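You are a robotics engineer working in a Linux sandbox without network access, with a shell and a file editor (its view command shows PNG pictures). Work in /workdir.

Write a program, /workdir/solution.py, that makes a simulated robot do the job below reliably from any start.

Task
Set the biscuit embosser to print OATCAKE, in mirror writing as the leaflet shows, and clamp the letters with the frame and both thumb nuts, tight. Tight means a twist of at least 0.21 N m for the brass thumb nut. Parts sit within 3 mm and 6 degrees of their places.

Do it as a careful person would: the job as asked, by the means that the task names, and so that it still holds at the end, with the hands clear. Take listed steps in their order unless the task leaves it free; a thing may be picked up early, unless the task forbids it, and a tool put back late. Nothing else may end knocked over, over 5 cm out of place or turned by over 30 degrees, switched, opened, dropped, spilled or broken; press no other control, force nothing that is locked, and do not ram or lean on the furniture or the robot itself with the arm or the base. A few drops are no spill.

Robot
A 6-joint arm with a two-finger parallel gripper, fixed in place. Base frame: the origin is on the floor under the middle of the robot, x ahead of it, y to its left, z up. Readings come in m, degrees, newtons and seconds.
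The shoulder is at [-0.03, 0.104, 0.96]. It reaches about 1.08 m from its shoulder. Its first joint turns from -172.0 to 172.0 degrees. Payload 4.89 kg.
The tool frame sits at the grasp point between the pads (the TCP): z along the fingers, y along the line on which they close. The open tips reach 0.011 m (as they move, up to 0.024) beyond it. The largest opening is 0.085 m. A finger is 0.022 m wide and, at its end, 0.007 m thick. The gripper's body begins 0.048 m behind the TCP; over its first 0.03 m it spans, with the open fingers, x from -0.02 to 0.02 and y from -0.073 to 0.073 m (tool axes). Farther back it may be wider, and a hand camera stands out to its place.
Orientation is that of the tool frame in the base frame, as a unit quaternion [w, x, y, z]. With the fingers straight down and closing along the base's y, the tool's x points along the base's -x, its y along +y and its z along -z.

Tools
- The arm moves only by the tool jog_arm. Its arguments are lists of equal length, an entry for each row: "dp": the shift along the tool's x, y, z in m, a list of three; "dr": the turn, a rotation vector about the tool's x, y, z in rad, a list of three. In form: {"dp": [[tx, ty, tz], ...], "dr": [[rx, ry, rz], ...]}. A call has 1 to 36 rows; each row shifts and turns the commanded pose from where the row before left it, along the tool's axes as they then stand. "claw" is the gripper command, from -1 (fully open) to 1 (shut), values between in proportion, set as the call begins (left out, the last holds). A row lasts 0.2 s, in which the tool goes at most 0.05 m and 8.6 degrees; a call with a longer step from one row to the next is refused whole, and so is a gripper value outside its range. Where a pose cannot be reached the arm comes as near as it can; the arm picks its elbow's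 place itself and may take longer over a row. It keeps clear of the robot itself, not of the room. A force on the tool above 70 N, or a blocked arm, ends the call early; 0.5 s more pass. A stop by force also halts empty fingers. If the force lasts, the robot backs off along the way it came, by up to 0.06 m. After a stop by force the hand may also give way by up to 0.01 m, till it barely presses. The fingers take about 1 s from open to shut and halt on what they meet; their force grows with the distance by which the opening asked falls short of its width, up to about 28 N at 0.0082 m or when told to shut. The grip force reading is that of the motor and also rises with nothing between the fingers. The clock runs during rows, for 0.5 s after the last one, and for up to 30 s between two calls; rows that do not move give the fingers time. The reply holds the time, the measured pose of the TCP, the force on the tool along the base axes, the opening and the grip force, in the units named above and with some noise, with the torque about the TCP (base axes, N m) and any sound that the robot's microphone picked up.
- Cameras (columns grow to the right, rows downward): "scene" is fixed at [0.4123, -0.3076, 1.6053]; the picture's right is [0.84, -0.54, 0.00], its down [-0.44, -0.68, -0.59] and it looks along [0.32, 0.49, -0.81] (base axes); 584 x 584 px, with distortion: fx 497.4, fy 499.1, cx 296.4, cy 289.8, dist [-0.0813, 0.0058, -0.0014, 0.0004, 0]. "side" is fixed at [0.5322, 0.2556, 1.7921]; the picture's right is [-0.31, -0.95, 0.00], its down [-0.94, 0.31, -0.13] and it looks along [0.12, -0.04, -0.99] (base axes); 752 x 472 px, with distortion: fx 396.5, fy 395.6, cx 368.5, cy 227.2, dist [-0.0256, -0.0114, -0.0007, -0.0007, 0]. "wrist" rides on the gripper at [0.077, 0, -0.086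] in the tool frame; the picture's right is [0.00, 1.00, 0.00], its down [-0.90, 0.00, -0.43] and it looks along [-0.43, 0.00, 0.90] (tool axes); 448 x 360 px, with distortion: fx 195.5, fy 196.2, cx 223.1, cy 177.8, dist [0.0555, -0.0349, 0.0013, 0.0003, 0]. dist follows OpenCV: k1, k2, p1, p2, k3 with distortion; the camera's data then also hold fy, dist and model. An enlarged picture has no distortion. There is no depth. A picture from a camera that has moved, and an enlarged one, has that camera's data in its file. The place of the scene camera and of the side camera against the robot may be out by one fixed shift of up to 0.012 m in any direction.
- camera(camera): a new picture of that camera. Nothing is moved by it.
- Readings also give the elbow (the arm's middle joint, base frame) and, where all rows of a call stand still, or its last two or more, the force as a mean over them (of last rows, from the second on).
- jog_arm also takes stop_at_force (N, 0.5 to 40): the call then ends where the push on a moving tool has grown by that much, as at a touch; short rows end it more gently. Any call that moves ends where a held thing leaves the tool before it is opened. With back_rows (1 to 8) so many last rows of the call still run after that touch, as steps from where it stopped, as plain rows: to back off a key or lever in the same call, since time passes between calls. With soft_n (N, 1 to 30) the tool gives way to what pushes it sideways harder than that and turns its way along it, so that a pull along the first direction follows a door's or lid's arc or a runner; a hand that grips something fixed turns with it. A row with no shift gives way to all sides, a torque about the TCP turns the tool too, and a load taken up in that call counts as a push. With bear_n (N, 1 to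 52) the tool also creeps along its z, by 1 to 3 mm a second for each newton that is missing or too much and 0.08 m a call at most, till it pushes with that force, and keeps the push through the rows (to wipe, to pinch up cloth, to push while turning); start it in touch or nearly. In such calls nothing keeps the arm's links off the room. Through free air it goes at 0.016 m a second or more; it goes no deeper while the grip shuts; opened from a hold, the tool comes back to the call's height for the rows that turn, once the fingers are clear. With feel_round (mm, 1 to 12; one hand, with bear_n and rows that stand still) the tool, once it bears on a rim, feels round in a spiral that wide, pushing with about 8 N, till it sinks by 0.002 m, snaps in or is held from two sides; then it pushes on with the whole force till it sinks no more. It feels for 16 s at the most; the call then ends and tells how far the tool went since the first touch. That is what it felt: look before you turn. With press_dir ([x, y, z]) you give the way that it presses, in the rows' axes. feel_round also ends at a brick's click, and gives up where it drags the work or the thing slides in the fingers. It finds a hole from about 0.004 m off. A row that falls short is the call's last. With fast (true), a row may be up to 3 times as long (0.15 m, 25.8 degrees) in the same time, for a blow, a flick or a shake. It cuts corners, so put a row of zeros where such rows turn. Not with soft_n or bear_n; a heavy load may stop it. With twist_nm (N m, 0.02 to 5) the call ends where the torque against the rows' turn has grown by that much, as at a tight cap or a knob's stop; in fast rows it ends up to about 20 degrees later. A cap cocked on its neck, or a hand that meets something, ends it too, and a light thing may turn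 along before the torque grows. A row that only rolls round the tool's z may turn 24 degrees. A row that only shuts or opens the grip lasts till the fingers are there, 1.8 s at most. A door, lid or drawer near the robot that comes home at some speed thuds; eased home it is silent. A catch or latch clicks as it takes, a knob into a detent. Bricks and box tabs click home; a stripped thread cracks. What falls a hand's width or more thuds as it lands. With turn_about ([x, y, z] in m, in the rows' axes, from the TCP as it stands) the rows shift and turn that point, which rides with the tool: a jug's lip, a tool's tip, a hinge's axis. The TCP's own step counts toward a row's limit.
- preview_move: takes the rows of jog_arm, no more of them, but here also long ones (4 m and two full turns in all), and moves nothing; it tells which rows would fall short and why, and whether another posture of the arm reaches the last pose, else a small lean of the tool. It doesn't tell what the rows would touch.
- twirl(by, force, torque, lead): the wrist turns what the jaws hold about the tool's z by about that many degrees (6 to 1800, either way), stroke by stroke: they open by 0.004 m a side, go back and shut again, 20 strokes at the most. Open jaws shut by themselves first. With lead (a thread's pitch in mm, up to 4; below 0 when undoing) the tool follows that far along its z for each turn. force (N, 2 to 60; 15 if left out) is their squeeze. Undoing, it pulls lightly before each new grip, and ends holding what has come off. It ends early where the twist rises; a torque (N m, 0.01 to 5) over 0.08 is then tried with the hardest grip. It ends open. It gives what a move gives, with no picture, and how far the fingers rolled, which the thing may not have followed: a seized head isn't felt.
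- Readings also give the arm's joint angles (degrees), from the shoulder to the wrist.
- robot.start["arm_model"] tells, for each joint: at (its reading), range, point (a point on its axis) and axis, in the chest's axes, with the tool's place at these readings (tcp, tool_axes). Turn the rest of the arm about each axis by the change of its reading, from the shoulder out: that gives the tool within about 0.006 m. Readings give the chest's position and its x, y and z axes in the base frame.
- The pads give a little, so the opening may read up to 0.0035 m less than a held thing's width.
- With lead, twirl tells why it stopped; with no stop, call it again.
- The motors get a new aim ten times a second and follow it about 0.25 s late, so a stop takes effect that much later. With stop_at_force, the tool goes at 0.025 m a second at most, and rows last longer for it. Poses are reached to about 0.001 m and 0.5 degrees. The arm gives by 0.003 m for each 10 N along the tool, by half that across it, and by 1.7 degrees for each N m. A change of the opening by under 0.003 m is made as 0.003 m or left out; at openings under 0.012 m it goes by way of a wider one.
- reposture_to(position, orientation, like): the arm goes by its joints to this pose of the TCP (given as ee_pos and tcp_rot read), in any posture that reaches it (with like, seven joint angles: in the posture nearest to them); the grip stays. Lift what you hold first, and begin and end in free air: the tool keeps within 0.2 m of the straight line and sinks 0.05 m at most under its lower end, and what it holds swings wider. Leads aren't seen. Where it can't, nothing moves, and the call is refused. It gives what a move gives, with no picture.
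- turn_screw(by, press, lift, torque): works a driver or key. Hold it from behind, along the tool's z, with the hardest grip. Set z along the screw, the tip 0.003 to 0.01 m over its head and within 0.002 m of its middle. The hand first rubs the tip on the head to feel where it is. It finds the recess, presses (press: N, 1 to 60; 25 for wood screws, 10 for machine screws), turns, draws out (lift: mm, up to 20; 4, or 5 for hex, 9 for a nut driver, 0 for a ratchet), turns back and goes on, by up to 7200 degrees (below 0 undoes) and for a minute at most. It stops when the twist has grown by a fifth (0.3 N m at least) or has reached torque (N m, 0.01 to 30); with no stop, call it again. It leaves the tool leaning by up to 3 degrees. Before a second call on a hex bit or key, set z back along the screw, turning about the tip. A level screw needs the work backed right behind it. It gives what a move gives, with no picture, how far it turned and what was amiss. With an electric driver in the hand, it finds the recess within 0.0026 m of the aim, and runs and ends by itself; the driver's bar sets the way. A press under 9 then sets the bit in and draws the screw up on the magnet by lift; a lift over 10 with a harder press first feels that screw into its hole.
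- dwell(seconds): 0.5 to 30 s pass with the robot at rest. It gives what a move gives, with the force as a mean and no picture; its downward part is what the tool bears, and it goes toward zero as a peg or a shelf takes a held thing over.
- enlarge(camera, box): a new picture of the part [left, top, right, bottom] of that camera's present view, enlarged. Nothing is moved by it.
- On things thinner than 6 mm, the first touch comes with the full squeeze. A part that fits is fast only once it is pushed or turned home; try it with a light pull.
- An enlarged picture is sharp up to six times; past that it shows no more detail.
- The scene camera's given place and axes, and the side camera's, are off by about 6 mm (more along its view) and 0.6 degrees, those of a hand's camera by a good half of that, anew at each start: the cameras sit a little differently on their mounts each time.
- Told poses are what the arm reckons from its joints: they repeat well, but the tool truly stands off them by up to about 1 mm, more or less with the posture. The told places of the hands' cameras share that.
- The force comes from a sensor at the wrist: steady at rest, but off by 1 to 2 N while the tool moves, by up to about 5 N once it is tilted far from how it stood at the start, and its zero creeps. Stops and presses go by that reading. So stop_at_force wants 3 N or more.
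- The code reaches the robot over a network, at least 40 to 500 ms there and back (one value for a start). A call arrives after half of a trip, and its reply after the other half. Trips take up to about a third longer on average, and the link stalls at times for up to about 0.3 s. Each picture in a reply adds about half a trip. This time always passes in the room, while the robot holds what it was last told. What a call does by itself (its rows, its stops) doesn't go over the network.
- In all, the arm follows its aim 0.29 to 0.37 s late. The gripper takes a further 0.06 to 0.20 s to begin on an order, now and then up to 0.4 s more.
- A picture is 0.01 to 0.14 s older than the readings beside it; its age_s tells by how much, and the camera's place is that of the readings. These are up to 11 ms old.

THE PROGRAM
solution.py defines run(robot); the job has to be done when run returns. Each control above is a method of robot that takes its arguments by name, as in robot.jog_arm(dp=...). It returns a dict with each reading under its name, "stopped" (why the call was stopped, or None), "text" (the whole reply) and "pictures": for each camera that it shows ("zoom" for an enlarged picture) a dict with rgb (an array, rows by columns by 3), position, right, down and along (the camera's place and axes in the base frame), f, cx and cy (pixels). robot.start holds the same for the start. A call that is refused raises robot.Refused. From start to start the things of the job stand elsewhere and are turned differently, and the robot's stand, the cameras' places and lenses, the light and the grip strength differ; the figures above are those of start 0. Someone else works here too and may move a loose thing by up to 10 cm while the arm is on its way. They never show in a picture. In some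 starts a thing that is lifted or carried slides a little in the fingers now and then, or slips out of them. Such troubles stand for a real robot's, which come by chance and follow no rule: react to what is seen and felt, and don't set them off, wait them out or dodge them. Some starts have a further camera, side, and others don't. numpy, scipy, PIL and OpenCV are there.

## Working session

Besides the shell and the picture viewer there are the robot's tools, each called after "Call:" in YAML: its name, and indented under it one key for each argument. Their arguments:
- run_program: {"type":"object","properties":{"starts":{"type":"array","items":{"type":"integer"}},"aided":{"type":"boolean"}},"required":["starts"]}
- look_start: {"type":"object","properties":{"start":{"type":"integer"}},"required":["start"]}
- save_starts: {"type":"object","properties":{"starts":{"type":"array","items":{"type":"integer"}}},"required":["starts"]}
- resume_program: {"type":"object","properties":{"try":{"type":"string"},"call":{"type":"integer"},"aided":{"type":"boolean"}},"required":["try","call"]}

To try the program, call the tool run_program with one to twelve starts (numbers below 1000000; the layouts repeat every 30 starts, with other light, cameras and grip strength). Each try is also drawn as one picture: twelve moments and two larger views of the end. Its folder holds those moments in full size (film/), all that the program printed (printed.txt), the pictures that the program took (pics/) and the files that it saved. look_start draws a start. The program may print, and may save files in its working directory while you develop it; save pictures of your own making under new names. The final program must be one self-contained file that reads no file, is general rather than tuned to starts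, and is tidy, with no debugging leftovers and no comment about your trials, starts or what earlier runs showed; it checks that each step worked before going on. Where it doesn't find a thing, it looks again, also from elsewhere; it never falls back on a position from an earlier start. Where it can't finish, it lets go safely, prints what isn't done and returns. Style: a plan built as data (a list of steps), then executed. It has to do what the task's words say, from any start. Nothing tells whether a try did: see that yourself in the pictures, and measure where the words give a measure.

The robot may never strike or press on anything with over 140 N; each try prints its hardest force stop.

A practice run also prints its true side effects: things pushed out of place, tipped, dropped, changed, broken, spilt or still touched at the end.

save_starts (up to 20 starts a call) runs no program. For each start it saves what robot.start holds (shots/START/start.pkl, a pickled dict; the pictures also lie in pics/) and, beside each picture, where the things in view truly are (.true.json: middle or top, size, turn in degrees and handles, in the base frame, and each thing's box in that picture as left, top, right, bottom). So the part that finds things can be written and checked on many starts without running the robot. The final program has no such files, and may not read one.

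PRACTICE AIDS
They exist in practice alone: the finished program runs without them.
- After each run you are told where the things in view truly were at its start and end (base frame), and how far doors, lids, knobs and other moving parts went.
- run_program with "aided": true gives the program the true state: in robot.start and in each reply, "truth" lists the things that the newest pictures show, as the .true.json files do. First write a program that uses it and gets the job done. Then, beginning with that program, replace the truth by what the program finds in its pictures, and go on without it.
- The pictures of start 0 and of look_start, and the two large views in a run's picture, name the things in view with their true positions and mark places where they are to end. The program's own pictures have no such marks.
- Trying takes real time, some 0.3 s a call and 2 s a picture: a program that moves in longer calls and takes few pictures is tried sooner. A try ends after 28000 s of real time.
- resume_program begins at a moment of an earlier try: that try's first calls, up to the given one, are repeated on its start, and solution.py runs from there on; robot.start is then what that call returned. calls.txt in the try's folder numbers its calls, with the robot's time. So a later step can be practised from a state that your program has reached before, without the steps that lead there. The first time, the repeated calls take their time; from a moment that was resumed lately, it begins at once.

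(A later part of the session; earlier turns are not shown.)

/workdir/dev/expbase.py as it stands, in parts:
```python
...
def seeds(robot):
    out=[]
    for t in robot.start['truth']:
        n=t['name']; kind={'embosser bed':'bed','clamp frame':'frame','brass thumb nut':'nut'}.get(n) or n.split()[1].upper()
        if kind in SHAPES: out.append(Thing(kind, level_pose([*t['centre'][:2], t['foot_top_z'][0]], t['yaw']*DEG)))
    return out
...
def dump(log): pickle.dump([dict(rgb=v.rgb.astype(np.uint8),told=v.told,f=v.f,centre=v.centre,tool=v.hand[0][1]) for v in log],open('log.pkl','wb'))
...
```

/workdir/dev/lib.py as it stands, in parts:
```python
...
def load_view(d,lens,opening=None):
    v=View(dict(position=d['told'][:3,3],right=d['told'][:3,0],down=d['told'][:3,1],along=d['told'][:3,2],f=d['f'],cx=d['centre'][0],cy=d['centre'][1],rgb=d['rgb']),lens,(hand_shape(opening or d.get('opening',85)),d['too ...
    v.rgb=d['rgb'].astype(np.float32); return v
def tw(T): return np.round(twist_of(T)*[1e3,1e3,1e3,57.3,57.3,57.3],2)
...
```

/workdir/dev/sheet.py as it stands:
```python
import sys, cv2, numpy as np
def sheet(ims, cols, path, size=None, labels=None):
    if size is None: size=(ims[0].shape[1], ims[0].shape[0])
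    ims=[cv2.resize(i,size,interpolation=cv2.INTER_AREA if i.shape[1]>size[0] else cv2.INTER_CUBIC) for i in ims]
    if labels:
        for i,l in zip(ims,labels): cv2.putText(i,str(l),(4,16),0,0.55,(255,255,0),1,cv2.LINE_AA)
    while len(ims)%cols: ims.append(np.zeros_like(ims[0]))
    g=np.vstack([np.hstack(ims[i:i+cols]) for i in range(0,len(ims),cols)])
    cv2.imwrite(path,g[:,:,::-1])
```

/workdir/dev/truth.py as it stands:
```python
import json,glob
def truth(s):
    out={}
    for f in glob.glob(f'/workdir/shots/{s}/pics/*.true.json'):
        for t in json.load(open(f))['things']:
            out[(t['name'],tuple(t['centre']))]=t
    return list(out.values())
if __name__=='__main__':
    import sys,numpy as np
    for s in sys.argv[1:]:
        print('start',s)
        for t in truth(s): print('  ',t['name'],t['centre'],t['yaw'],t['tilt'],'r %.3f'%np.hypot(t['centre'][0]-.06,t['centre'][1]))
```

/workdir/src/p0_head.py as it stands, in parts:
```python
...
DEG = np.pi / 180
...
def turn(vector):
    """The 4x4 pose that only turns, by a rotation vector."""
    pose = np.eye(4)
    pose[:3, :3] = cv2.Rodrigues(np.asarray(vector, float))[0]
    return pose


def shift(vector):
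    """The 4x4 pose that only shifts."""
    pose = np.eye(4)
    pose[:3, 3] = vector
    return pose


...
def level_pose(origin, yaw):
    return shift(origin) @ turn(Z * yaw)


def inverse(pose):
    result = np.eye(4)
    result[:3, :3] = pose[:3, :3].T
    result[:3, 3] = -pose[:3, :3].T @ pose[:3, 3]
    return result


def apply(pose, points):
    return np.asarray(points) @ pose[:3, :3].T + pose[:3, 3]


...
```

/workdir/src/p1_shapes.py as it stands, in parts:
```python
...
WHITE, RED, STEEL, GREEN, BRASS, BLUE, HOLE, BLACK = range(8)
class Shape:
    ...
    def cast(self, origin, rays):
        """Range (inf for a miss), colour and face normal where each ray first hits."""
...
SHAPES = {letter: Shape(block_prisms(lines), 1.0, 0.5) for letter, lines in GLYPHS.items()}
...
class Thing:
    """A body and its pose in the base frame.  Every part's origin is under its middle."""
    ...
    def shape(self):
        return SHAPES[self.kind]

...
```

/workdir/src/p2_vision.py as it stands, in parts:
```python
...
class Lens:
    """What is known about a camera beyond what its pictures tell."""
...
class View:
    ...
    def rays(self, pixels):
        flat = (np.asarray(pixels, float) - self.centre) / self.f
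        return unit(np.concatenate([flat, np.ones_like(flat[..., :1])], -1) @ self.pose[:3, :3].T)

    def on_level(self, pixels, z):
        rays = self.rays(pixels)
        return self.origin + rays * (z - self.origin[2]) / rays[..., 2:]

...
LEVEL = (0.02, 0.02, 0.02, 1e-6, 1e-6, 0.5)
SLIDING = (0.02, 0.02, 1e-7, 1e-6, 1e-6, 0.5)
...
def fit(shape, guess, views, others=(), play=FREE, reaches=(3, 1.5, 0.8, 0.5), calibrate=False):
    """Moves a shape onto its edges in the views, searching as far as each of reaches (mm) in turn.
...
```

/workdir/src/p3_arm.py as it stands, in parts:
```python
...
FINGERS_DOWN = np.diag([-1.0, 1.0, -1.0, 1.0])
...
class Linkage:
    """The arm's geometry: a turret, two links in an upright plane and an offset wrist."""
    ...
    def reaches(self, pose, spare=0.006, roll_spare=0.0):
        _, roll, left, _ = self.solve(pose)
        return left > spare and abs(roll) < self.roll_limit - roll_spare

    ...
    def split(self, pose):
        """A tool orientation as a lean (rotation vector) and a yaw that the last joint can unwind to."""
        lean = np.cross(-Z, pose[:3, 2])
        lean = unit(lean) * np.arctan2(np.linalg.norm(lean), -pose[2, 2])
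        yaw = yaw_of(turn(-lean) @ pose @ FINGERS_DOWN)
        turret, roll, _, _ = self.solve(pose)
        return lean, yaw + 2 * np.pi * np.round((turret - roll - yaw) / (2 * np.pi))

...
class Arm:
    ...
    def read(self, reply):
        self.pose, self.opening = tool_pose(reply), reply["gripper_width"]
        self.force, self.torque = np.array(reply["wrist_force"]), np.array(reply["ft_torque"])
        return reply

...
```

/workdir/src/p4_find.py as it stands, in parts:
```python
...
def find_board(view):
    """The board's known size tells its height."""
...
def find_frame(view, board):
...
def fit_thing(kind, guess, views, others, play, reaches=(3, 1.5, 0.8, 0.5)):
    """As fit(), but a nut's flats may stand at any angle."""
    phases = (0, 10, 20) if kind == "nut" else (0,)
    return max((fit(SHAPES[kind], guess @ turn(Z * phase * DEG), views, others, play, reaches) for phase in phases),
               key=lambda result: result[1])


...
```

View /tmp/s.png

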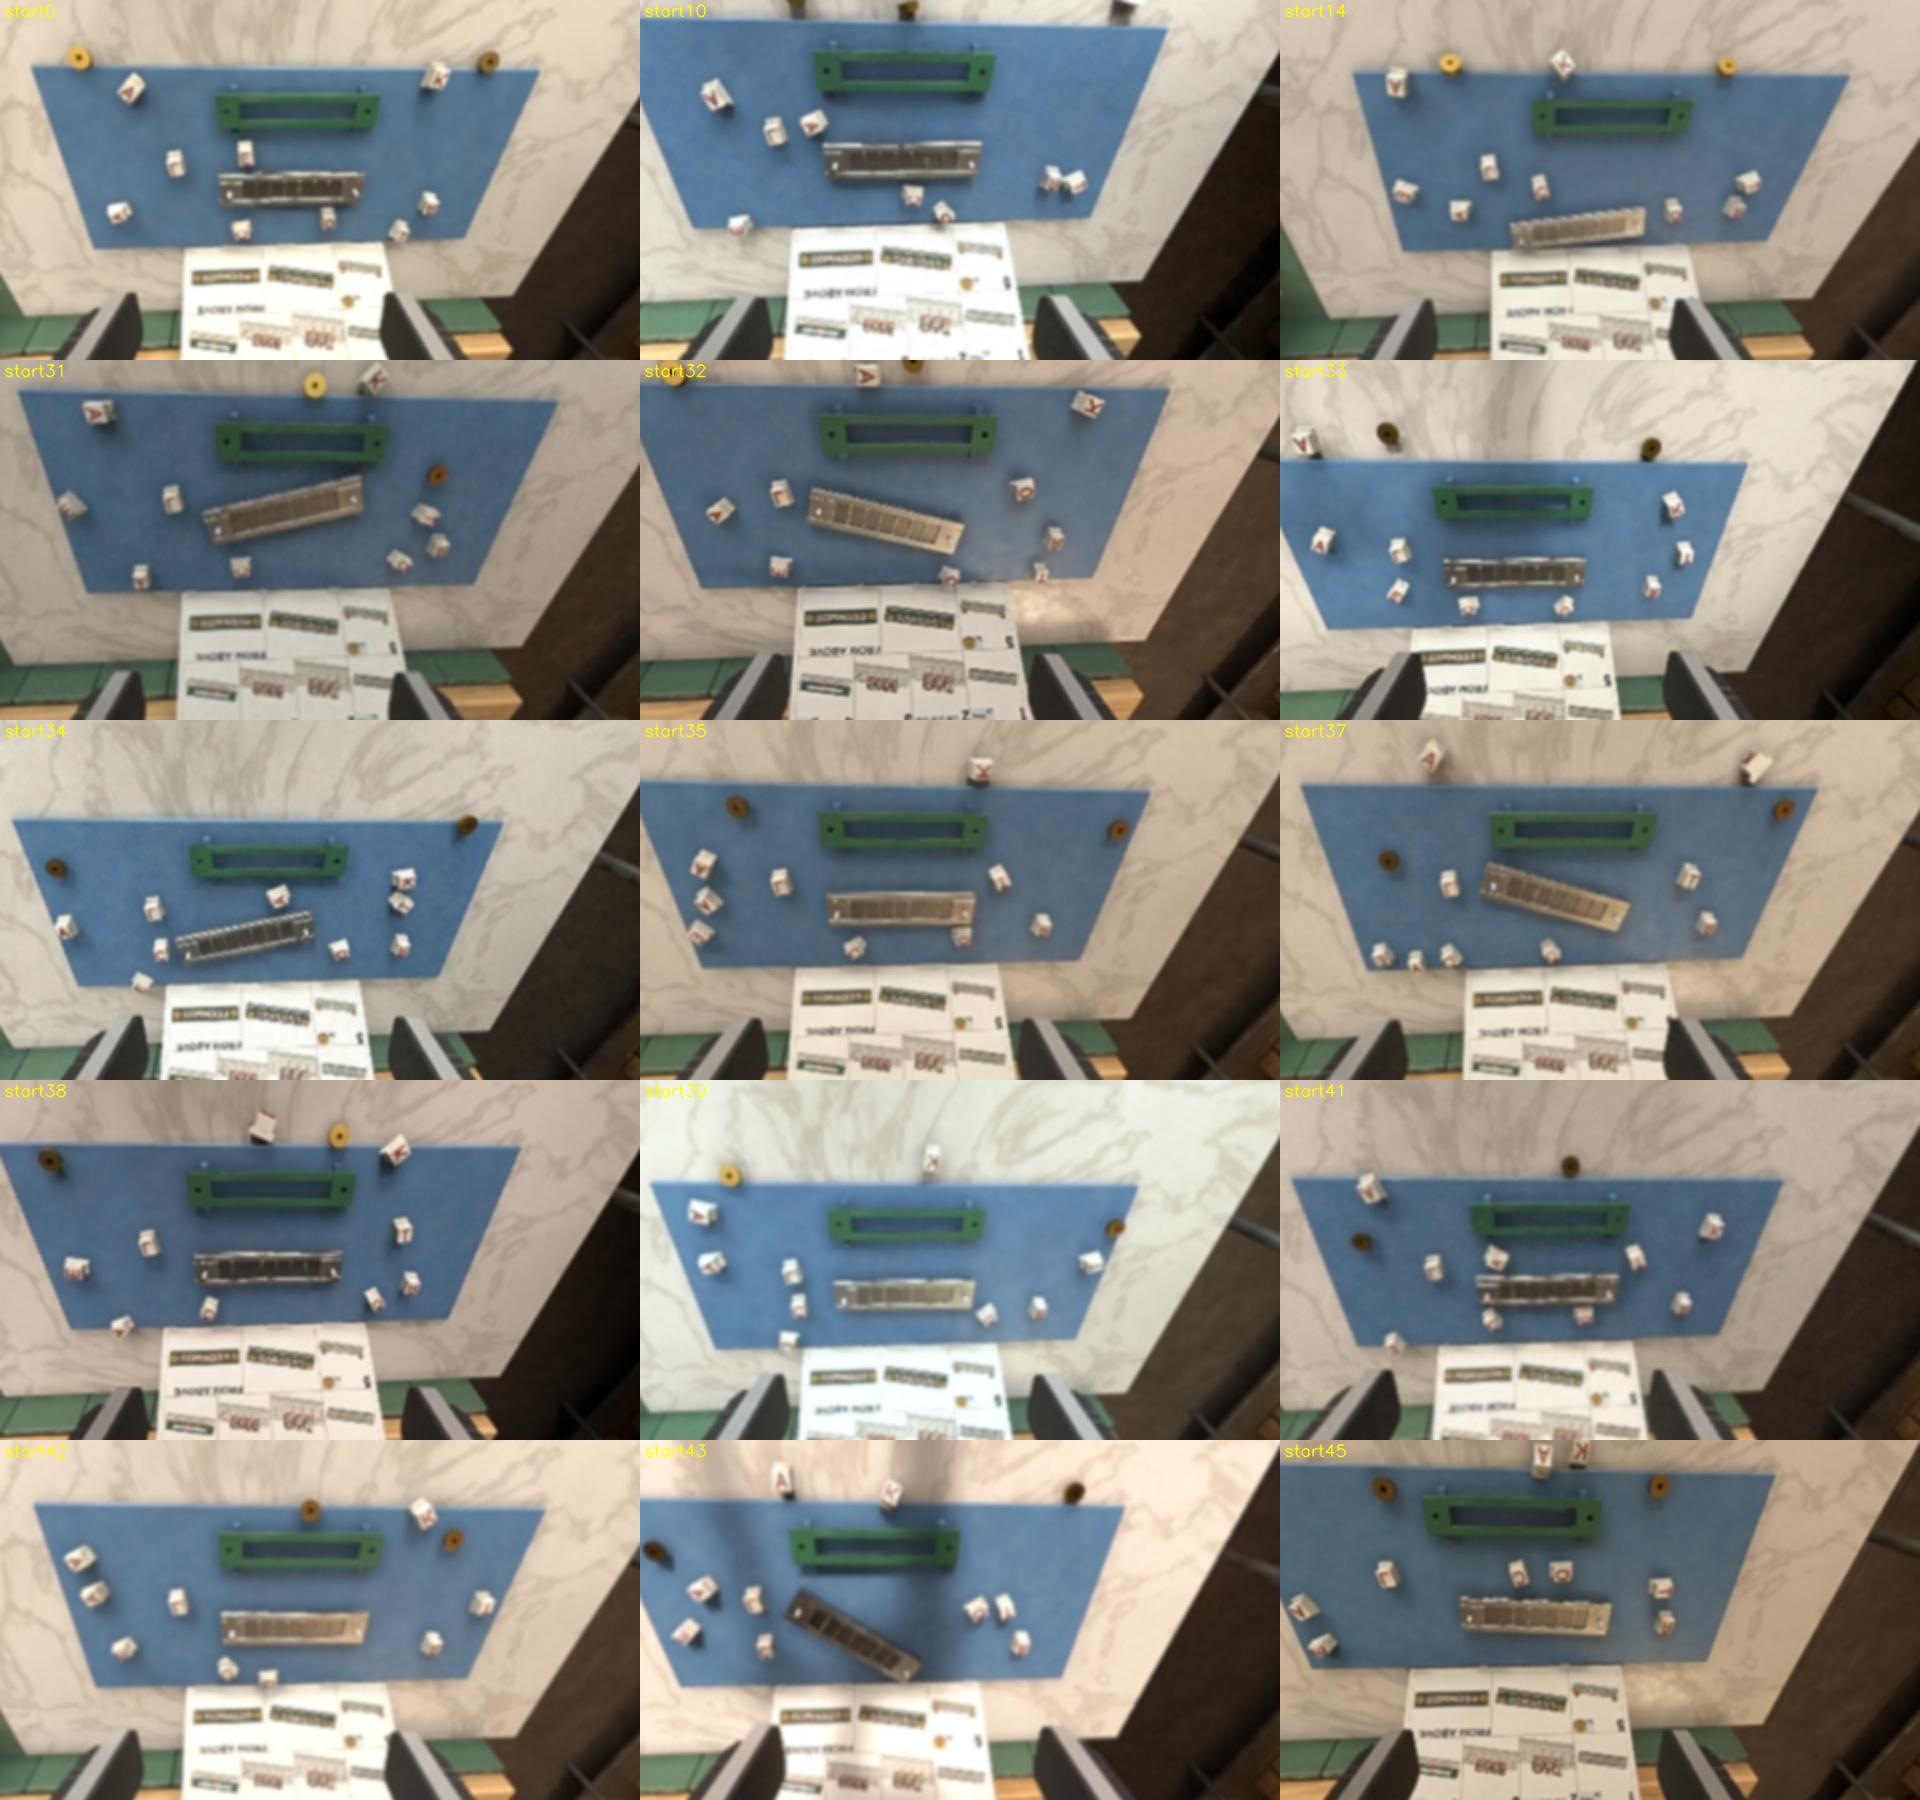

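```bash
cd /workdir && cat > dev/data.py <<'E'
import sys; sys.path.insert(0,'/workdir/dev')
from lib import *
from truth import truth
RUNS=sorted(glob.glob('/workdir/runs/01[345]_*/log.pkl'),key=lambda r:int(r.split('start')[1].split('/')[0])%30)
def load(r):
    D=pickle.load(open(r,'rb')); lens=Lens(); V={}
    for d in D['log']: V.setdefault(d['tag'],[]).append(load_view(d,lens))
    return int(r.split('start')[1].split('/')[0]),lens,V,D['truth']
def kind_of(n): return {'embosser bed':'bed','clamp frame':'frame','brass thumb nut':'nut'}.get(n) or n.split()[1].upper()
E
cat > dev/c1.py <<'E'
from data import *
for r in RUNS:
    s,lens,V,T=load(r); t0=time.time()
    v=V['lookout'][0]
    px=v.rgb.reshape(-1,3); br=px.sum(1); lo,hi=np.percentile(br,[60,85])
    white=np.median(px[(br>lo)&(br<hi)],0)
    lens.gains=np.float32(190/white)
    b=find_board(v); f=find_frame(v,b)
    p,sc=fit(SHAPES['frame'],f,V['cal'],play=LEVEL,reaches=(12,7,4,2,1,0.6),calibrate=True)
    tf=[t for t in T if 'frame' in t['name']][0]
    b2,s2=fit(SHAPES['board'],shift([0,0,p[2,3]-0.014-b[2,3]])@b,V['tile'],play=LEVEL,reaches=(20,10,5,2))
    tb=[t for t in T if 'bed' in t['name']][0]; bed=level_pose([*tb['centre'][:2],0.75],(tb['yaw']%180-180)*DEG)
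    p3,s3=fit(SHAPES['bed'],bed,V['bed'],play=LEVEL)
    p4,s4=fit(SHAPES['bed'],bed,V['tile'],play=LEVEL)
    print(s,np.round(white),'frame',np.round((p[:3,3]-[*tf['centre'][:2],.764])*1e3,1),'%.2f'%sc,'mount',tw(lens.mount),'board z %.1f %.2f'%(b2[2,3]*1e3,s2),'bed',np.round((p3[:3,3]-bed[:3,3])*1e3,1),'%.2f'%s3,np.round((p4[:3,3]-bed[:3,3])*1e3,1),'%.2f'%s4,'%.1fs'%(time.time()-t0))
    pickle.dump(dict(gains=lens.gains,mount=lens.mount,board=b2,frame=p,bed=p3),open(f'/tmp/cal{s}.pkl','wb'))
E
cd dev && python3 c1.py
```

```text
0 [214. 199. 177.] frame [-0.3 -1.6 -0.8] 0.96 mount [ 1.31  0.49 -4.82 -0.05  0.07  0.16] board z 750.6 0.66 bed [ 0.4 -1.7 -1.9] 0.72 [ 1.4 -1.2 -5.3] 0.79 0.7s
31 [167. 155. 140.] frame [ 0.6  0.8 -0.9] 0.97 mount [-0.91 -5.21 -2.1   0.17  0.23 -0.4 ] board z 753.6 0.69 bed [ 1.1  1.2 -1.4] 0.79 [ 1.   0.6 -1. ] 0.86 0.6s
32 [185. 166. 146.] frame [-1.3 -0.6 -0.2] 0.97 mount [-0.07 -0.09 -3.13 -0.26 -0.37 -0.21] board z 754.1 0.63 bed [-1.2 -0.4 -0.4] 0.85 [-1.4 -0.6 -0.2] 0.82 0.6s
33 [214. 204. 186.] frame [-0.8  0.9  0.2] 0.96 mount [-0.12  0.68 -4.92 -0.03  0.23  0.14] board z 753.4 0.68 bed [-0.4  1.  -0.4] 0.81 [ 0.4  0.9 -0.8] 0.67 0.6s
34 [201. 194. 179.] frame [-0.9 -1.4 -0.8] 0.96 mount [-0.18 -0.38 -3.1  -0.07 -0.37 -0.26] board z 750.2 0.67 bed [-0.3 -1.2 -1.3] 0.79 [-0.4 -1.6 -0.8] 0.90 0.6s
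35 [193. 176. 154.] frame [ 1.4 -0.1 -0.7] 0.98 mount [ 3.8  -0.72  1.56 -0.24  0.3  -0.15] board z 750.9 0.71 bed [ 1.2 -0.3 -0.2] 0.83 [ 2.3 -0.3 -1.5] 0.78 0.6s
37 [195. 176. 153.] frame [-0.6 -1.5 -0.9] 0.97 mount [2.61 0.91 4.53 0.34 0.36 0.31] board z 753.6 0.60 bed [-0.1 -1.5 -1.8] 0.76 [-0.5 -2.  -0.6] 0.75 0.6s
38 [186. 169. 154.] frame [ 0.2  0.9 -1.2] 0.95 mount [-2.06 -3.13  3.09 -0.17 -0.37 -0.1 ] board z 750.3 0.59 bed [ 0.8  1.  -2. ] 0.81 [ 1.3  0.8 -1.9] 0.77 0.6s
39 [224. 224. 211.] frame [ 1.3 -0.3  0.2] 0.97 mount [-1.07  0.45 -4.56  0.12 -0.02 -0.1 ] board z 751.2 0.65 bed [ 1.2 -0.7  0.5] 0.77 [ 2.5 -0.7 -1.3] 0.74 0.6s
10 [210. 202. 188.] frame [ 0.6  0.7 -0.6] 0.95 mount [ 0.02  0.84  6.4  -0.24  0.36  0.23] board z 753.1 0.69 bed [ 0.7  0.5 -0.3] 0.82 [ 0.6  0.6 -0.6] 0.85 0.6s
41 [183. 169. 152.] frame [ 1.   1.  -1.5] 0.97 mount [ 6.62  2.3   0.55 -0.06  0.27 -0.02] board z 752.8 0.66 bed [ 1.   1.6 -1.3] 0.78 [ 2.1  1.4 -2.4] 0.77 0.6s
42 [225. 207. 186.] frame [ 0.   0.5 -0.2] 0.97 mount [ 0.75  1.81 -2.58  0.   -0.16 -0.29] board z 751.2 0.68 bed [ 0.9  0.4 -1.5] 0.72 [ 0.3  0.4 -0.5] 0.80 0.6s
43 [239. 216. 193.] frame [-0.7  0.7 -1. ] 0.93 mount [-2.08  3.38  0.98 -0.2   0.06 -0.23] board z 749.8 0.72 bed [-0.4  0.6 -0.9] 0.70 [-0.4  0.8 -1.2] 0.73 0.5s
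14 [197. 184. 166.] frame [ 0.9  0.5 -0.9] 0.97 mount [-2.41 -1.48 -7.89  0.41 -0.06 -0.  ] board z 751.5 0.65 bed [ 0.9  0.2 -0.4] 0.80 [ 0.8 -0.4 -0.1] 0.63 0.7s
45 [176. 155. 129.] frame [ 2.  -0.1 -0.2] 0.99 mount [ 3.09  1.44 -3.8  -0.13 -0.19 -0.37] board z 753.3 0.68 bed [ 1.6  0.1 -0.1] 0.83 [ 1.8 -0.3 -0.4] 0.85 0.5s
```

```bash
cd /workdir && cat >> dev/data.py <<'E'
def calibrated(r):
    s,lens,V,T=load(r); C=pickle.load(open(f'/tmp/cal{s}.pkl','rb')); lens.gains=C['gains']; lens.mount=C['mount']
    return s,lens,V,T,C
E
cat > dev/c2.py <<'E'
from data import *
stats={k:[] for k in ('red','brass','green','blue','marble','white','steel')}
for r in RUNS:
    s,lens,V,T,C=calibrated(r)
    things=[Thing('bed',C['bed']),Thing('frame',C['frame'])]
    off=C['frame'][:3,3]-[*[t for t in T if 'frame' in t['name']][0]['centre'][:2],.764]
    skip=[]
    for t in T:
        if 'letter' in t['name'] or 'nut' in t['name']:
            if t['tilt']>3: skip.append(t['centre']); continue
            k=kind_of(t['name']); p=level_pose(np.array([*t['centre'][:2],t['foot_top_z'][0]])+off,t['yaw']*DEG)
            p,sc=fit_thing(k,p,V['tile'],[],SLIDING); things.append(Thing(k,p))
    b=shift([0,0,C['bed'][2,3]-C['board'][2,3]])@C['board']
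    for v in V['tile']:
        px=np.stack(np.meshgrid(np.arange(v.size[0]),np.arange(v.size[1])),-1).reshape(-1,2)
        rng,col,_=cast([t.body for t in things]+[(SHAPES['board'],b)],v.origin,v.rays(px))
        col=col.reshape(v.rgb.shape[:2]); rgb=v.rgb*lens.gains
        loc=apply(inverse(b),v.on_level(px,.75)).reshape(*col.shape,3)
        for name,c,er in (('red',RED,2),('brass',BRASS,3),('green',GREEN,3),('blue',BLUE,25),('white',WHITE,3),('steel',STEEL,3),('marble',-1,25)):
            m=cv2.erode((col==c).astype(np.uint8),np.ones((er,er),np.uint8))>0
            if name=='marble': m&=(abs(loc[...,0])<0.5)&(loc[...,1]<0.1)&(loc[...,1]>-.3)
            stats[name].append(rgb[m][::(20 if er>10 else 1)])
import matplotlib; matplotlib.use('Agg'); import matplotlib.pyplot as plt
fig,ax=plt.subplots(1,2,figsize=(16,8))
for name,c in zip(stats,('r','y','g','b','k','c','m')):
    a=np.vstack(stats[name])+4; a=a[np.random.permutation(len(a))[:6000]]
    ax[0].plot(np.log(a[:,0]/a[:,1]),np.log(a[:,1]/a[:,2]),'.',ms=1.5,color=c)
    print(name,np.round(np.percentile(a,[2,50,98],axis=0)).tolist(),'r/g',np.round(np.percentile(a[:,0]/a[:,1],[1,10,50,90,99]),2),'g/b',np.round(np.percentile(a[:,1]/a[:,2],[1,10,50,90,99]),2))
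ax[0].grid(); plt.savefig('/tmp/s.png',dpi=70)
E
cd dev && python3 c2.py 2>&1 | tail -12
```

```text
Traceback (most recent call last):
  File "/workdir/dev/c2.py", line 23, in <module>
    import matplotlib; matplotlib.use('Agg'); import matplotlib.pyplot as plt
    ^^^^^^^^^^^^^^^^^
ModuleNotFoundError: No module named 'matplotlib'
```

```bash
cd /workdir/dev && python3 - <<'E'
s=open('c2.py').read()
s=s[:s.index('import matplotlib')]+'''
im=np.full((800,800,3),255,np.uint8)
for g in np.arange(-1,2.01,.25):
    u=int((g+1)/3*800); cv2.line(im,(u,0),(u,799),(220,220,220)); cv2.line(im,(0,799-u),(799,799-u),(220,220,220)); cv2.putText(im,'%.2f'%np.exp(g),(u,795),0,.4,(0,0,0)); cv2.putText(im,'%.2f'%np.exp(g),(0,799-u),0,.4,(0,0,0))
for name,c in zip(stats,((0,0,255),(0,180,220),(0,160,0),(255,0,0),(0,0,0),(200,200,0),(255,0,255))):
    a=np.vstack(stats[name])+4; a=a[np.random.permutation(len(a))[:6000]]
    for x,y in zip(np.log(a[:,0]/a[:,1]),np.log(a[:,1]/a[:,2])):
        im[np.clip(799-int((y+1)/3*800),0,799),np.clip(int((x+1)/3*800),0,799)]=c
    print(name,np.round(np.percentile(a,[2,50,98],axis=0)).tolist(),'r/g',np.round(np.percentile(a[:,0]/a[:,1],[1,10,50,90,99]),2),'g/b',np.round(np.percentile(a[:,1]/a[:,2],[1,10,50,90,99]),2))
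cv2.imwrite('/tmp/s.png',im)
'''
open('c2.py','w').write(s)
E
python3 c2.py 2>&1 | tail -12
```

```text
red [[106.0, 41.0, 37.0], [142.0, 61.0, 56.0], [180.0, 129.0, 123.0]] r/g [1.22 1.57 2.29 2.93 3.41] g/b [1.   1.04 1.08 1.14 1.21]
brass [[57.0, 44.0, 18.0], [101.0, 80.0, 37.0], [149.0, 116.0, 79.0]] r/g [0.87 1.16 1.27 1.35 1.39] g/b [1.05 1.51 2.19 2.49 2.7 ]
green [[41.0, 64.0, 54.0], [59.0, 98.0, 77.0], [84.0, 124.0, 112.0]] r/g [0.55 0.57 0.61 0.67 0.73] g/b [0.95 1.14 1.29 1.33 1.35]
blue [[51.0, 68.0, 87.0], [84.0, 117.0, 155.0], [109.0, 145.0, 190.0]] r/g [0.68 0.69 0.72 0.76 0.93] g/b [0.73 0.74 0.75 0.78 0.94]
marble [[168.0, 167.0, 164.0], [206.0, 206.0, 207.0], [244.0, 248.0, 251.0]] r/g [0.95 0.98 1.   1.01 1.02] g/b [0.97 0.98 1.   1.01 1.03]
white [[77.0, 79.0, 77.0], [199.0, 201.0, 199.0], [258.0, 272.0, 279.0]] r/g [0.9  0.94 0.98 1.03 1.12] g/b [0.9  0.95 1.01 1.04 1.14]
steel [[39.0, 36.0, 32.0], [95.0, 93.0, 90.0], [174.0, 180.0, 188.0]] r/g [0.87 0.97 1.03 1.07 1.11] g/b [0.86 0.97 1.05 1.11 1.19]
```

View /tmp/s.png

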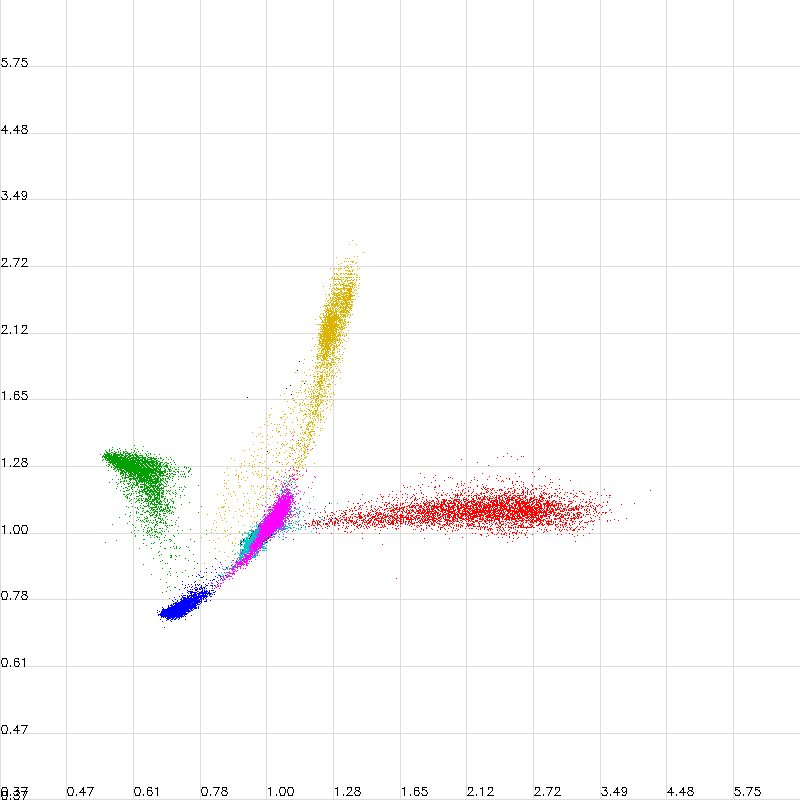

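```bash
cd /workdir && cat dev/exp4.py && grep -v '^truly' runs/012_start6/printed.txt | cut -c1-230 | tail -32; cd dev; cat > r1.py <<'E'
from data import *
st=pickle.load(open('/workdir/shots/0/start.pkl','rb')); K=Linkage(st)
print(K.shoulder,K.links,K.offset,K.knuckle,K.hand)
for z in (0.77,0.79,0.81,0.83,0.85,0.87,0.9):
    out=[]
    for lean in (0,3,6,10,20,30):
        r=max(r for r in np.arange(0.7,1.15,0.001) if K.reaches(shift([K.shoulder[0]+r,K.shoulder[1],z])@turn(-Y*lean*DEG)@turn(Z*np.pi/2)@FINGERS_DOWN))
        out.append(round(r,3))
    print(z,out)
E
python3 r1.py; python3 truth.py 13 25
```

```text
def run(robot):
    robot,arm,things,S=resume(robot,6,'009_start6'); log=[]; arm.readings=0
    bed=Thing('bed',level_pose([0.80138,0.17607,0.74995],-89.04*DEG))
    held=shift([0,0,0.013+tip_reach(0.026)])@FINGERS_DOWN
    if (arm.pose@held)[:3,0]@bed.pose[:3,0]<0: held=held@turn(Z*np.pi)
    robot.loud=False
    goal=lambda x,z:bed.pose@shift([x*MM,0,z*MM])
    def measure(x):
        nonlocal held
        arm.move(goal(x,26)@inverse(held),rest=True)
        blk=Thing('O',arm.pose@held)
        v=arm.look(patch(goal(x,20)[:3,3],0.045)); log.append(v)
        p,sc=fit(blk.shape,blk.pose,[v],[],(2*MM,1*MM,.3*MM,.005,.005,.01)); print('in hand',tw(inverse(blk.pose)@p),sc); held=inverse(arm.pose)@p
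        b,sc=fit(bed.shape,bed.pose,[v],[(blk.shape,p)],SLIDING,(2,1,.6)); print('bed',tw(inverse(bed.pose)@b),sc); bed.pose=b
    x=26
    arm.move(goal(x,52)@inverse(held),rest=True); measure(x); measure(x)
    for dx,dy in ((0,0),(.6,0),(-.6,0),(0,.6),(0,-.6),(1.2,0),(-1.2,0),(0,1.2),(0,-1.2),(1.8,0),(-1.8,0),(0,1.8),(0,-1.8)):
        off=shift([dx*MM,dy*MM,0])
        arm.move(goal(x,32)@off@inverse(held),rest=True)
        arm.move(goal(x,23)@off@inverse(held),rest=True); a=tw(inverse(goal(x,12))@arm.pose@held)
        arm.move(goal(x,8)@off@inverse(held),stride=0.002,stop_at_force=8); b=tw(inverse(goal(x,12))@arm.pose@held)
        print((dx,dy),'before',a[[0,1,5]],'after',b[:3],arm.force)
        if b[2]>3:
            arm.rows([STILL]*5,bear_n=10); print('    bear',tw(inverse(goal(x,12))@arm.pose@held)[:3],arm.force)
        arm.move(shift([0,0,0.015])@arm.aim,rest=True,stride=0.01)
        if abs(dx+dy)>1: measure(x)
    robot.loud=True
    for dx,dy in ((2.5,0),(-2,2)):
        off=shift([dx*MM,dy*MM,0])
        arm.move(goal(x,23)@off@inverse(held),rest=True)
        arm.move(goal(x,8)@off@inverse(held),stride=0.002,stop_at_force=4)
        arm.rows([STILL]*3,bear_n=5,feel_round=4); print('    feel',tw(inverse(goal(x,12))@arm.pose@held)[:3],arm.force)
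        arm.move(shift([0,0,0.015])@arm.aim,rest=True,stride=0.01); measure(x)
    dump(log)
in hand [ 0.35  0.14  0.05 -0.06  0.03  0.09] 0.5403853132795841
bed [ 0.16  0.18 -0.    0.   -0.   -0.19] 0.8968387539574463
   #64 jog_arm {'dp': 8, 'stop_at_force': 8} | t161 p [802.4 152.3 807.5] yaw -88.9 F [0.0, 0.6, 0.7] T [-0.06, -0.03, 0.0] w 0.026 45.2 stopped in row 6: the force on the tool changed by as much as was asked; the commanded pose n
(-1.8, 0) before [-1.57 -0.15  0.22] after [-1.52  0.    7.98] [0.  0.6 0.7]
    bear [-1.57  0.26  7.88] [-1.9  0.1 10. ]
in hand [-0.23  0.12  0.   -0.    0.05 -0.  ] 0.5243757876404778
bed [-0.05  0.08 -0.    0.   -0.   -0.08] 0.8732346570992231
   #71 jog_arm {'dp': 8, 'stop_at_force': 8} | t170 p [804.  150.8 807.2] yaw -89.4 F [0.4, -0.1, 0.0] T [0.03, 0.02, 0.01] w 0.026 44.8 stopped in row 6: the force on the tool changed by as much as was asked; the commanded pose n
(0, 1.8) before [-0.02  1.3  -0.18] after [0.09 2.01 7.69] [ 0.4 -0.1  0. ]
    bear [0.04 2.37 7.49] [-2.1 -0.4  9.3]
in hand [ 0.03 -0.01 -0.08 -0.01 -0.03  0.06] 0.5515695392603192
bed [ 0.19  0.16 -0.    0.   -0.   -0.  ] 0.8870139485436745
   #78 jog_arm {'dp': 8, 'stop_at_force': 8} | t181 p [801.2 150.5 799.3] yaw -89.2 F [1.3, 0.1, 0.2] T [-0.03, 0.05, 0.03] w 0.026 44.9 stopped in row 8: the force on the tool changed by as much as was asked; the commanded pose n
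(0, -1.8) before [-0.46 -2.16 -0.13] after [-0.03 -1.17 -0.29] [1.3 0.1 0.2]
in hand [ 0.08  0.02  0.02 -0.09  0.06  0.04] 0.5646272002106925
bed [-0.22 -0.06 -0.   -0.   -0.    0.18] 0.8415681399162254
   #82 jog_arm {'dp': 3} | t185 p [802.  147.8 810.9] yaw -88.8 F [0.05, 0.42, -0.87] T [-0.06, -0.04, 0.02] w 0.026 44.8 
   #83 jog_arm {'dp': 8, 'stop_at_force': 4} | t186 p [801.9 147.8 807.4] yaw -88.8 F [1.0, -0.1, -0.1] T [0.02, 0.13, 0.02] w 0.026 45.0 stopped in row 4: the force on the tool changed by as much as was asked; the commanded pose 
   #84 jog_arm {'dp': 3, 'bear_n': 5, 'feel_round': 4} | t191 p [801.9 149.5 799.5] yaw -89.4 F [0.02, 0.61, 3.17] T [-0.02, 0.02, 0.01] w 0.026 44.7 the tool went since the first touch: [0.0, 0.0018, -0.0078] ; stopped in row 3: 
    feel [ 1.   -0.75 -0.07] [-0.4  0.6  0.2]
   #85 jog_arm {'dp': 4} | t192 p [802.1 149.5 814. ] yaw -89.4 F [-0.24, 0.29, -0.74] T [-0.05, -0.03, -0.01] w 0.026 45.4 
   #86 jog_arm {'dp': 3} | t194 p [802.3 151.  813.8] yaw -88.9 F [-0.26, 0.24, -0.62] T [-0.01, -0.04, 0.0] w 0.026 45.0 
in hand [ 0.04 -0.41  0.1   0.03  0.02 -0.13] 0.5531255389766719
bed [ 0.15 -0.16 -0.    0.   -0.   -0.13] 0.888857883851383
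   #88 jog_arm {'dp': 3} | t195 p [804.7 152.7 810.8] yaw -88.9 F [0.35, -0.33, -0.41] T [0.06, 0.08, 0.01] w 0.026 44.7 
   #89 jog_arm {'dp': 8, 'stop_at_force': 4} | t197 p [804.9 152.9 807.2] yaw -88.9 F [0.1, 0.1, 0.0] T [0.0, 0.01, 0.0] w 0.026 45.1 stopped in row 4: the force on the tool changed by as much as was asked; the commanded pose now 
   #90 jog_arm {'dp': 3, 'bear_n': 5, 'feel_round': 4} | t203 p [801.6 150.5 799.3] yaw -88.1 F [-0.1, -0.64, 3.7] T [0.05, 0.02, 0.02] w 0.026 44.6 the tool went since the first touch: [-0.003, -0.0024, -0.008] ; stopped in row 3
    feel [ 0.39 -1.06 -0.17] [-0.1 -0.5 -0.1]
   #91 jog_arm {'dp': 4} | t205 p [801.9 150.2 814.1] yaw -88.2 F [-0.05, 0.58, -0.89] T [-0.09, 0.0, 0.0] w 0.026 44.4 
   #92 jog_arm {'dp': 3} | t206 p [802.3 150.8 814.1] yaw -89.2 F [0.07, 0.18, -0.47] T [-0.04, 0.01, 0.01] w 0.026 44.6 
in hand [-0.2   0.35 -0.07 -0.02 -0.01 -0.06] 0.5487113134307392
bed [-0.04  0.04 -0.    0.   -0.   -0.01] 0.8980033971711079
[ 6.020e-02 -1.000e-04  9.602e-01] [np.float64(0.4250574049967294), np.float64(0.39200378553885906)] 0.13401864 0.10007073999999999 0.24206733521126322
0.77 [np.float64(0.919), np.float64(0.932), np.float64(0.944), np.float64(0.96), np.float64(0.997), np.float64(1.028)]
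0.79 [np.float64(0.917), np.float64(0.93), np.float64(0.943), np.float64(0.959), np.float64(0.997), np.float64(1.028)]
0.81 [np.float64(0.915), np.float64(0.928), np.float64(0.941), np.float64(0.958), np.float64(0.996), np.float64(1.028)]
0.83 [np.float64(0.913), np.float64(0.926), np.float64(0.939), np.float64(0.956), np.float64(0.995), np.float64(1.028)]
0.85 [np.float64(0.91), np.float64(0.923), np.float64(0.936), np.float64(0.953), np.float64(0.993), np.float64(1.027)]
0.87 [np.float64(0.906), np.float64(0.92), np.float64(0.933), np.float64(0.95), np.float64(0.991), np.float64(1.025)]
0.9 [np.float64(0.9), np.float64(0.914), np.float64(0.927), np.float64(0.945), np.float64(0.986), np.float64(1.022)]
start 13
   embosser bed [0.893, 0.062, 0.774] -125.0 0 r 0.835
   letter o block [0.833, 0.275, 0.766] -146.0 0 r 0.820
   letter a block [0.794, -0.178, 0.766] 25.0 0 r 0.755
   letter t block [0.831, 0.325, 0.765] -68.0 0 r 0.837
   letter c block [0.905, -0.1, 0.766] -86.0 0 r 0.851
   letter a block [0.637, -0.026, 0.756] 89.0 0 r 0.578
   letter k block [0.653, 0.123, 0.762] -114.0 23 r 0.606
   letter e block [0.872, -0.229, 0.766] 39.0 0 r 0.844
   clamp frame [0.725, 0.1, 0.767] -90.0 0 r 0.672
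   brass thumb nut [0.648, 0.398, 0.748] -58.0 0 r 0.710
   brass thumb nut [0.735, -0.229, 0.758] 170.0 0 r 0.713
start 25
   embosser bed [0.958, 0.139, 0.774] 108.0 0 r 0.909
   letter o block [0.865, 0.215, 0.766] -174.0 0 r 0.833
   letter a block [0.93, -0.239, 0.766] 69.0 0 r 0.902
   letter t block [0.842, 0.13, 0.765] -132.0 0 r 0.793
   letter c block [0.947, -0.053, 0.766] -154.0 0 r 0.889
   letter a block [0.684, -0.179, 0.751] -171.0 90 r 0.649
   letter k block [0.69, 0.38, 0.755] 75.0 0 r 0.736
   letter e block [0.924, -0.138, 0.766] 108.0 0 r 0.875
   clamp frame [0.775, 0.1, 0.767] -90.0 0 r 0.722
   brass thumb nut [0.761, 0.381, 0.758] 141.0 0 r 0.798
   brass thumb nut [0.834, -0.251, 0.758] 86.0 0 r 0.814
   letter l block [0.865, -0.1, 0.766] -81.0 0 r 0.811
```

```bash
cd /workdir && cat dev/exp3.py; grep -v '^truly' runs/011_start6/printed.txt | cut -c1-200 | tail -24
```

```text
def run(robot):
    robot,arm,things,S=resume(robot,6,'009_start6'); log=[]
    held=shift([0,0,0.0315])@FINGERS_DOWN@turn(Z*15*DEG)
    yaw=-89*DEG; c=np.array([0.8008,0.0660,0.798])
    robot.loud=False
    arm.move(shift([0,0,0.004])@arm.aim,rest=2)
    rng=np.random.default_rng(0); base=down(c+[0,0,0.045],yaw)
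    for d in [(0,0,0),(0,0.3,0),(0,0.6,0),(0,0.9,0),(0,1.2,0),(0,0.6,0),(0,0,0),(0.4,0,0),(0.8,0,0),(1.2,0,0),(0,0,0),(0,0,-3),(0,0,-6),(0,0,0),(0,0,20),(0,0,0),(20,0,0),(0,0,0)]:
        arm.move(shift(np.array(d)*MM)@base,rest=1); print(d,np.round((arm.pose[:3,3]-arm.aim[:3,3])*1e3,1),tw(inverse(arm.aim)@arm.pose)[3:])
    robot.loud=True
    arm.move(down(c+[0,0,0.035],yaw),rest=1)
    arm.move(shift([0,0,-0.022])@arm.aim,stride=0.002,stop_at_force=5)
    print('nut',show(arm.pose@held))
    arm.rows([turn(Z*20*DEG)]*3+[STILL],bear_n=4); arm.aim=arm.pose
    nut=Thing('nut',arm.pose@held)
    def see():
        v=arm.look(patch(nut.middle,0.025)); log.append(v)
        best=max((fit(nut.shape,level_pose([*c[:2],nut.pose[2,3]],a*DEG),[v],[],(.5*MM,.5*MM,.01,.02,.02,.5)) for a in (0,10,20)),key=lambda r:r[1])
        nut.pose=best[0]; print('seen nut',show(nut.pose),best[1])
    OPEN=0.035
    def roll(by,claw,**kw):
        n=int(abs(by)/24.01)+1
        return arm.rows([STILL]+[turn(Z*by/n*DEG)]*n,claw=claw,**kw)
    arm.set_opening(OPEN); see()
    top=nut.pose[2,3]+0.016
    # long strokes
    arm.move(down([*c[:2],0.795+tip_reach(0.029)],yaw+120*DEG),rest=1)
    for i in range(4):
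        roll(240,claw_for(0.024),twist_nm=0.12); roll(-240,claw_for(OPEN))
    see()
    # sector strokes about yaw 0 or 180 (closing axis across the bed is yaw -89)
    arm.move(down([*c[:2],0.795+tip_reach(0.029)],yaw+30*DEG),rest=1)
    start=down([*c[:2],0.788+tip_reach(0.029)],yaw+30*DEG)
    arm.move(start,rest=1,stop_at_force=5)
    for i in range(30):
        if roll(60,claw_for(0.024),twist_nm=0.12): break
        roll(-60,claw_for(OPEN))
        if i%6==5: see()
    arm.set_opening(OPEN); see(); arm.move(start,rest=1)
    arm.set_opening(0)
    for i in range(25):
        arm.rows([turn(Z*2*DEG),STILL,STILL])
        if abs(arm.torque[2])>0.36: break
    log.append(arm.look())
    arm.set_opening(OPEN); see()
    arm.move(shift([0,0,0.06])@arm.aim,rest=2); log.append(arm.look())
    dump(log)
seen nut [800.37  65.59 778.21] yaw 8.73 tilt 0.31 0.6751750733160419
   #96 jog_arm {'dp': 5} | t420 p [800.7  66.1 811.5] yaw -58.6 F [0.7, -0.1, -0.5] T [0.02, 0.11, 0.01] w 0.0356 0.1 
   #97 jog_arm {'dp': 2, 'claw': 1.0} | t421 p [800.   65.3 811.5] yaw -58.7 F [-2.08, -0.89, -0.13] T [-0.15, 0.09, -0.01] w 0.0276 44.2 
   #98 jog_arm {'dp': 3} | t423 p [800.   65.3 811.5] yaw -60.6 F [-2.73, -1.42, -0.55] T [0.02, 0.01, 0.09] w 0.0276 44.8 
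   #99 jog_arm {'dp': 3} | t424 p [800.1  65.4 811.5] yaw -62.4 F [-2.55, -1.78, -0.84] T [0.06, 0.06, 0.1] w 0.0276 44.5 
   #100 jog_arm {'dp': 3} | t426 p [800.2  65.4 811.5] yaw -64.3 F [-2.93, -1.55, -0.42] T [-0.01, -0.04, 0.1] w 0.0276 45.0 
   #101 jog_arm {'dp': 3} | t427 p [800.3  65.4 811.5] yaw -66.4 F [-3.25, -1.43, -0.36] T [-0.06, -0.06, 0.13] w 0.0276 44.6 
   #102 jog_arm {'dp': 3} | t428 p [800.3  65.4 811.5] yaw -68.2 F [-2.37, -1.38, 0.45] T [-0.01, 0.06, 0.14] w 0.0276 44.5 
   #103 jog_arm {'dp': 3} | t429 p [800.4  65.5 811.5] yaw -70.3 F [-3.04, -1.6, 0.3] T [-0.03, -0.07, 0.17] w 0.0276 44.3 
   #104 jog_arm {'dp': 3} | t431 p [800.5  65.5 811.5] yaw -72.2 F [-2.49, -1.91, 0.27] T [0.04, 0.03, 0.19] w 0.0276 44.4 
   #105 jog_arm {'dp': 3} | t432 p [800.3  65.7 811.2] yaw -74.5 F [-2.67, -2.07, -0.13] T [0.08, 0.0, 0.19] w 0.0276 44.9 
   #106 jog_arm {'dp': 3} | t433 p [800.3  65.7 811.2] yaw -76.2 F [-2.22, -1.82, -0.15] T [-0.02, 0.1, 0.2] w 0.0276 44.6 
   #107 jog_arm {'dp': 3} | t435 p [800.4  65.7 811.1] yaw -78.3 F [-2.43, -2.01, -0.24] T [0.07, 0.05, 0.19] w 0.0276 45.0 
   #108 jog_arm {'dp': 3} | t436 p [800.4  65.8 811.1] yaw -80.2 F [0.01, -0.42, -0.05] T [-0.01, 0.03, 0.22] w 0.0276 44.6 
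   #109 jog_arm {'dp': 3} | t437 p [800.5  65.8 811.1] yaw -82.3 F [0.82, 0.01, 0.41] T [-0.01, 0.1, 0.24] w 0.0276 45.1 
   #110 jog_arm {'dp': 3} | t439 p [800.5  65.8 811.1] yaw -84.1 F [0.87, -0.16, -0.41] T [-0.03, 0.14, 0.3] w 0.0276 44.3 
   #111 jog_arm {'dp': 3} | t440 p [800.6  65.8 811.1] yaw -86.3 F [1.18, 0.15, -0.2] T [-0.04, 0.15, 0.29] w 0.0276 45.3 
   #112 jog_arm {'dp': 3} | t441 p [800.6  65.8 811.1] yaw -88.1 F [0.39, 0.14, -0.59] T [-0.03, 0.04, 0.28] w 0.0276 43.9 
   #113 jog_arm {'dp': 3} | t443 p [800.7  65.8 811.1] yaw -90.1 F [0.79, -0.47, -0.11] T [0.06, 0.08, 0.32] w 0.0276 44.5 
   #114 jog_arm {'dp': 3} | t444 p [800.8  65.8 811.1] yaw -92.1 F [1.13, -0.21, -0.27] T [0.0, 0.11, 0.33] w 0.0276 44.6 
   #115 jog_arm {'dp': 3} | t445 p [800.8  65.9 811.1] yaw -94.1 F [0.32, 0.01, 0.06] T [-0.08, -0.05, 0.37] w 0.0276 44.2 
   #117 jog_arm {'dp': 2, 'claw': 0.17647058823529405} | t447 p [800.8  65.9 811.1] yaw -94.7 F [0.12, -0.05, -0.03] T [0.04, 0.01, 0.01] w 0.0348 0.2 
seen nut [800.61  65.62 778.01] yaw 4.05 tilt 0.34 0.7248067969320577
   #119 jog_arm {'dp': 4} | t448 p [800.7  65.9 872. ] yaw -94.7 F [-0.19, 0.62, -0.7] T [-0.14, 0.03, 0.01] w 0.0348 0.1 
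```

Call:
look_start:
  start: 1

```text
t: 0.0
ee_pos: [0.5168, -0.2312, 1.0871]
tcp_rot: [0.0, 0.0, 1.0, -0.001]
wrist_force: [0.0, 0.0, 0.0]
ft_torque: [0.0, 0.0, 0.0]
gripper_width: 0.0853
gripper_force: 0.1
joint angles: [-42.0, 0.8, 0.0, 97.4, 98.3, 90.0, -42.0]
elbow: [0.0688, 0.0009, 1.3851]
chest position: [0.0001, 0.0001, 0.96]
chest axes: [[1.0, -0.0002, 0.0], [0.0002, 1.0, 0.0], [0.0, 0.0, 1.0]]
pictures: runs/015_start1/pics/000_scene.png, runs/015_start1/pics/000_wrist.png, runs/015_start1/pics/000_side.png
```

```bash
cd /workdir && ls runs/015_start1/pics/ && python3 -c "
import cv2,numpy as np
a=cv2.imread('runs/015_start1/pics/000_scene.png');b=cv2.imread('runs/015_start1/pics/000_side.png');print(a.shape,b.shape)
h=1000
cv2.imwrite('/tmp/s.png',np.hstack([cv2.resize(a,(int(a.shape[1]*h/a.shape[0]),h),interpolation=cv2.INTER_CUBIC),cv2.resize(b,(int(b.shape[1]*h/b.shape[0]),h),interpolation=cv2.INTER_CUBIC)[:,300:1300]]))"
```

```text
000_scene.json
000_scene.png
000_side.json
000_side.png
000_wrist.json
000_wrist.png
(584, 584, 3) (472, 752, 3)
```

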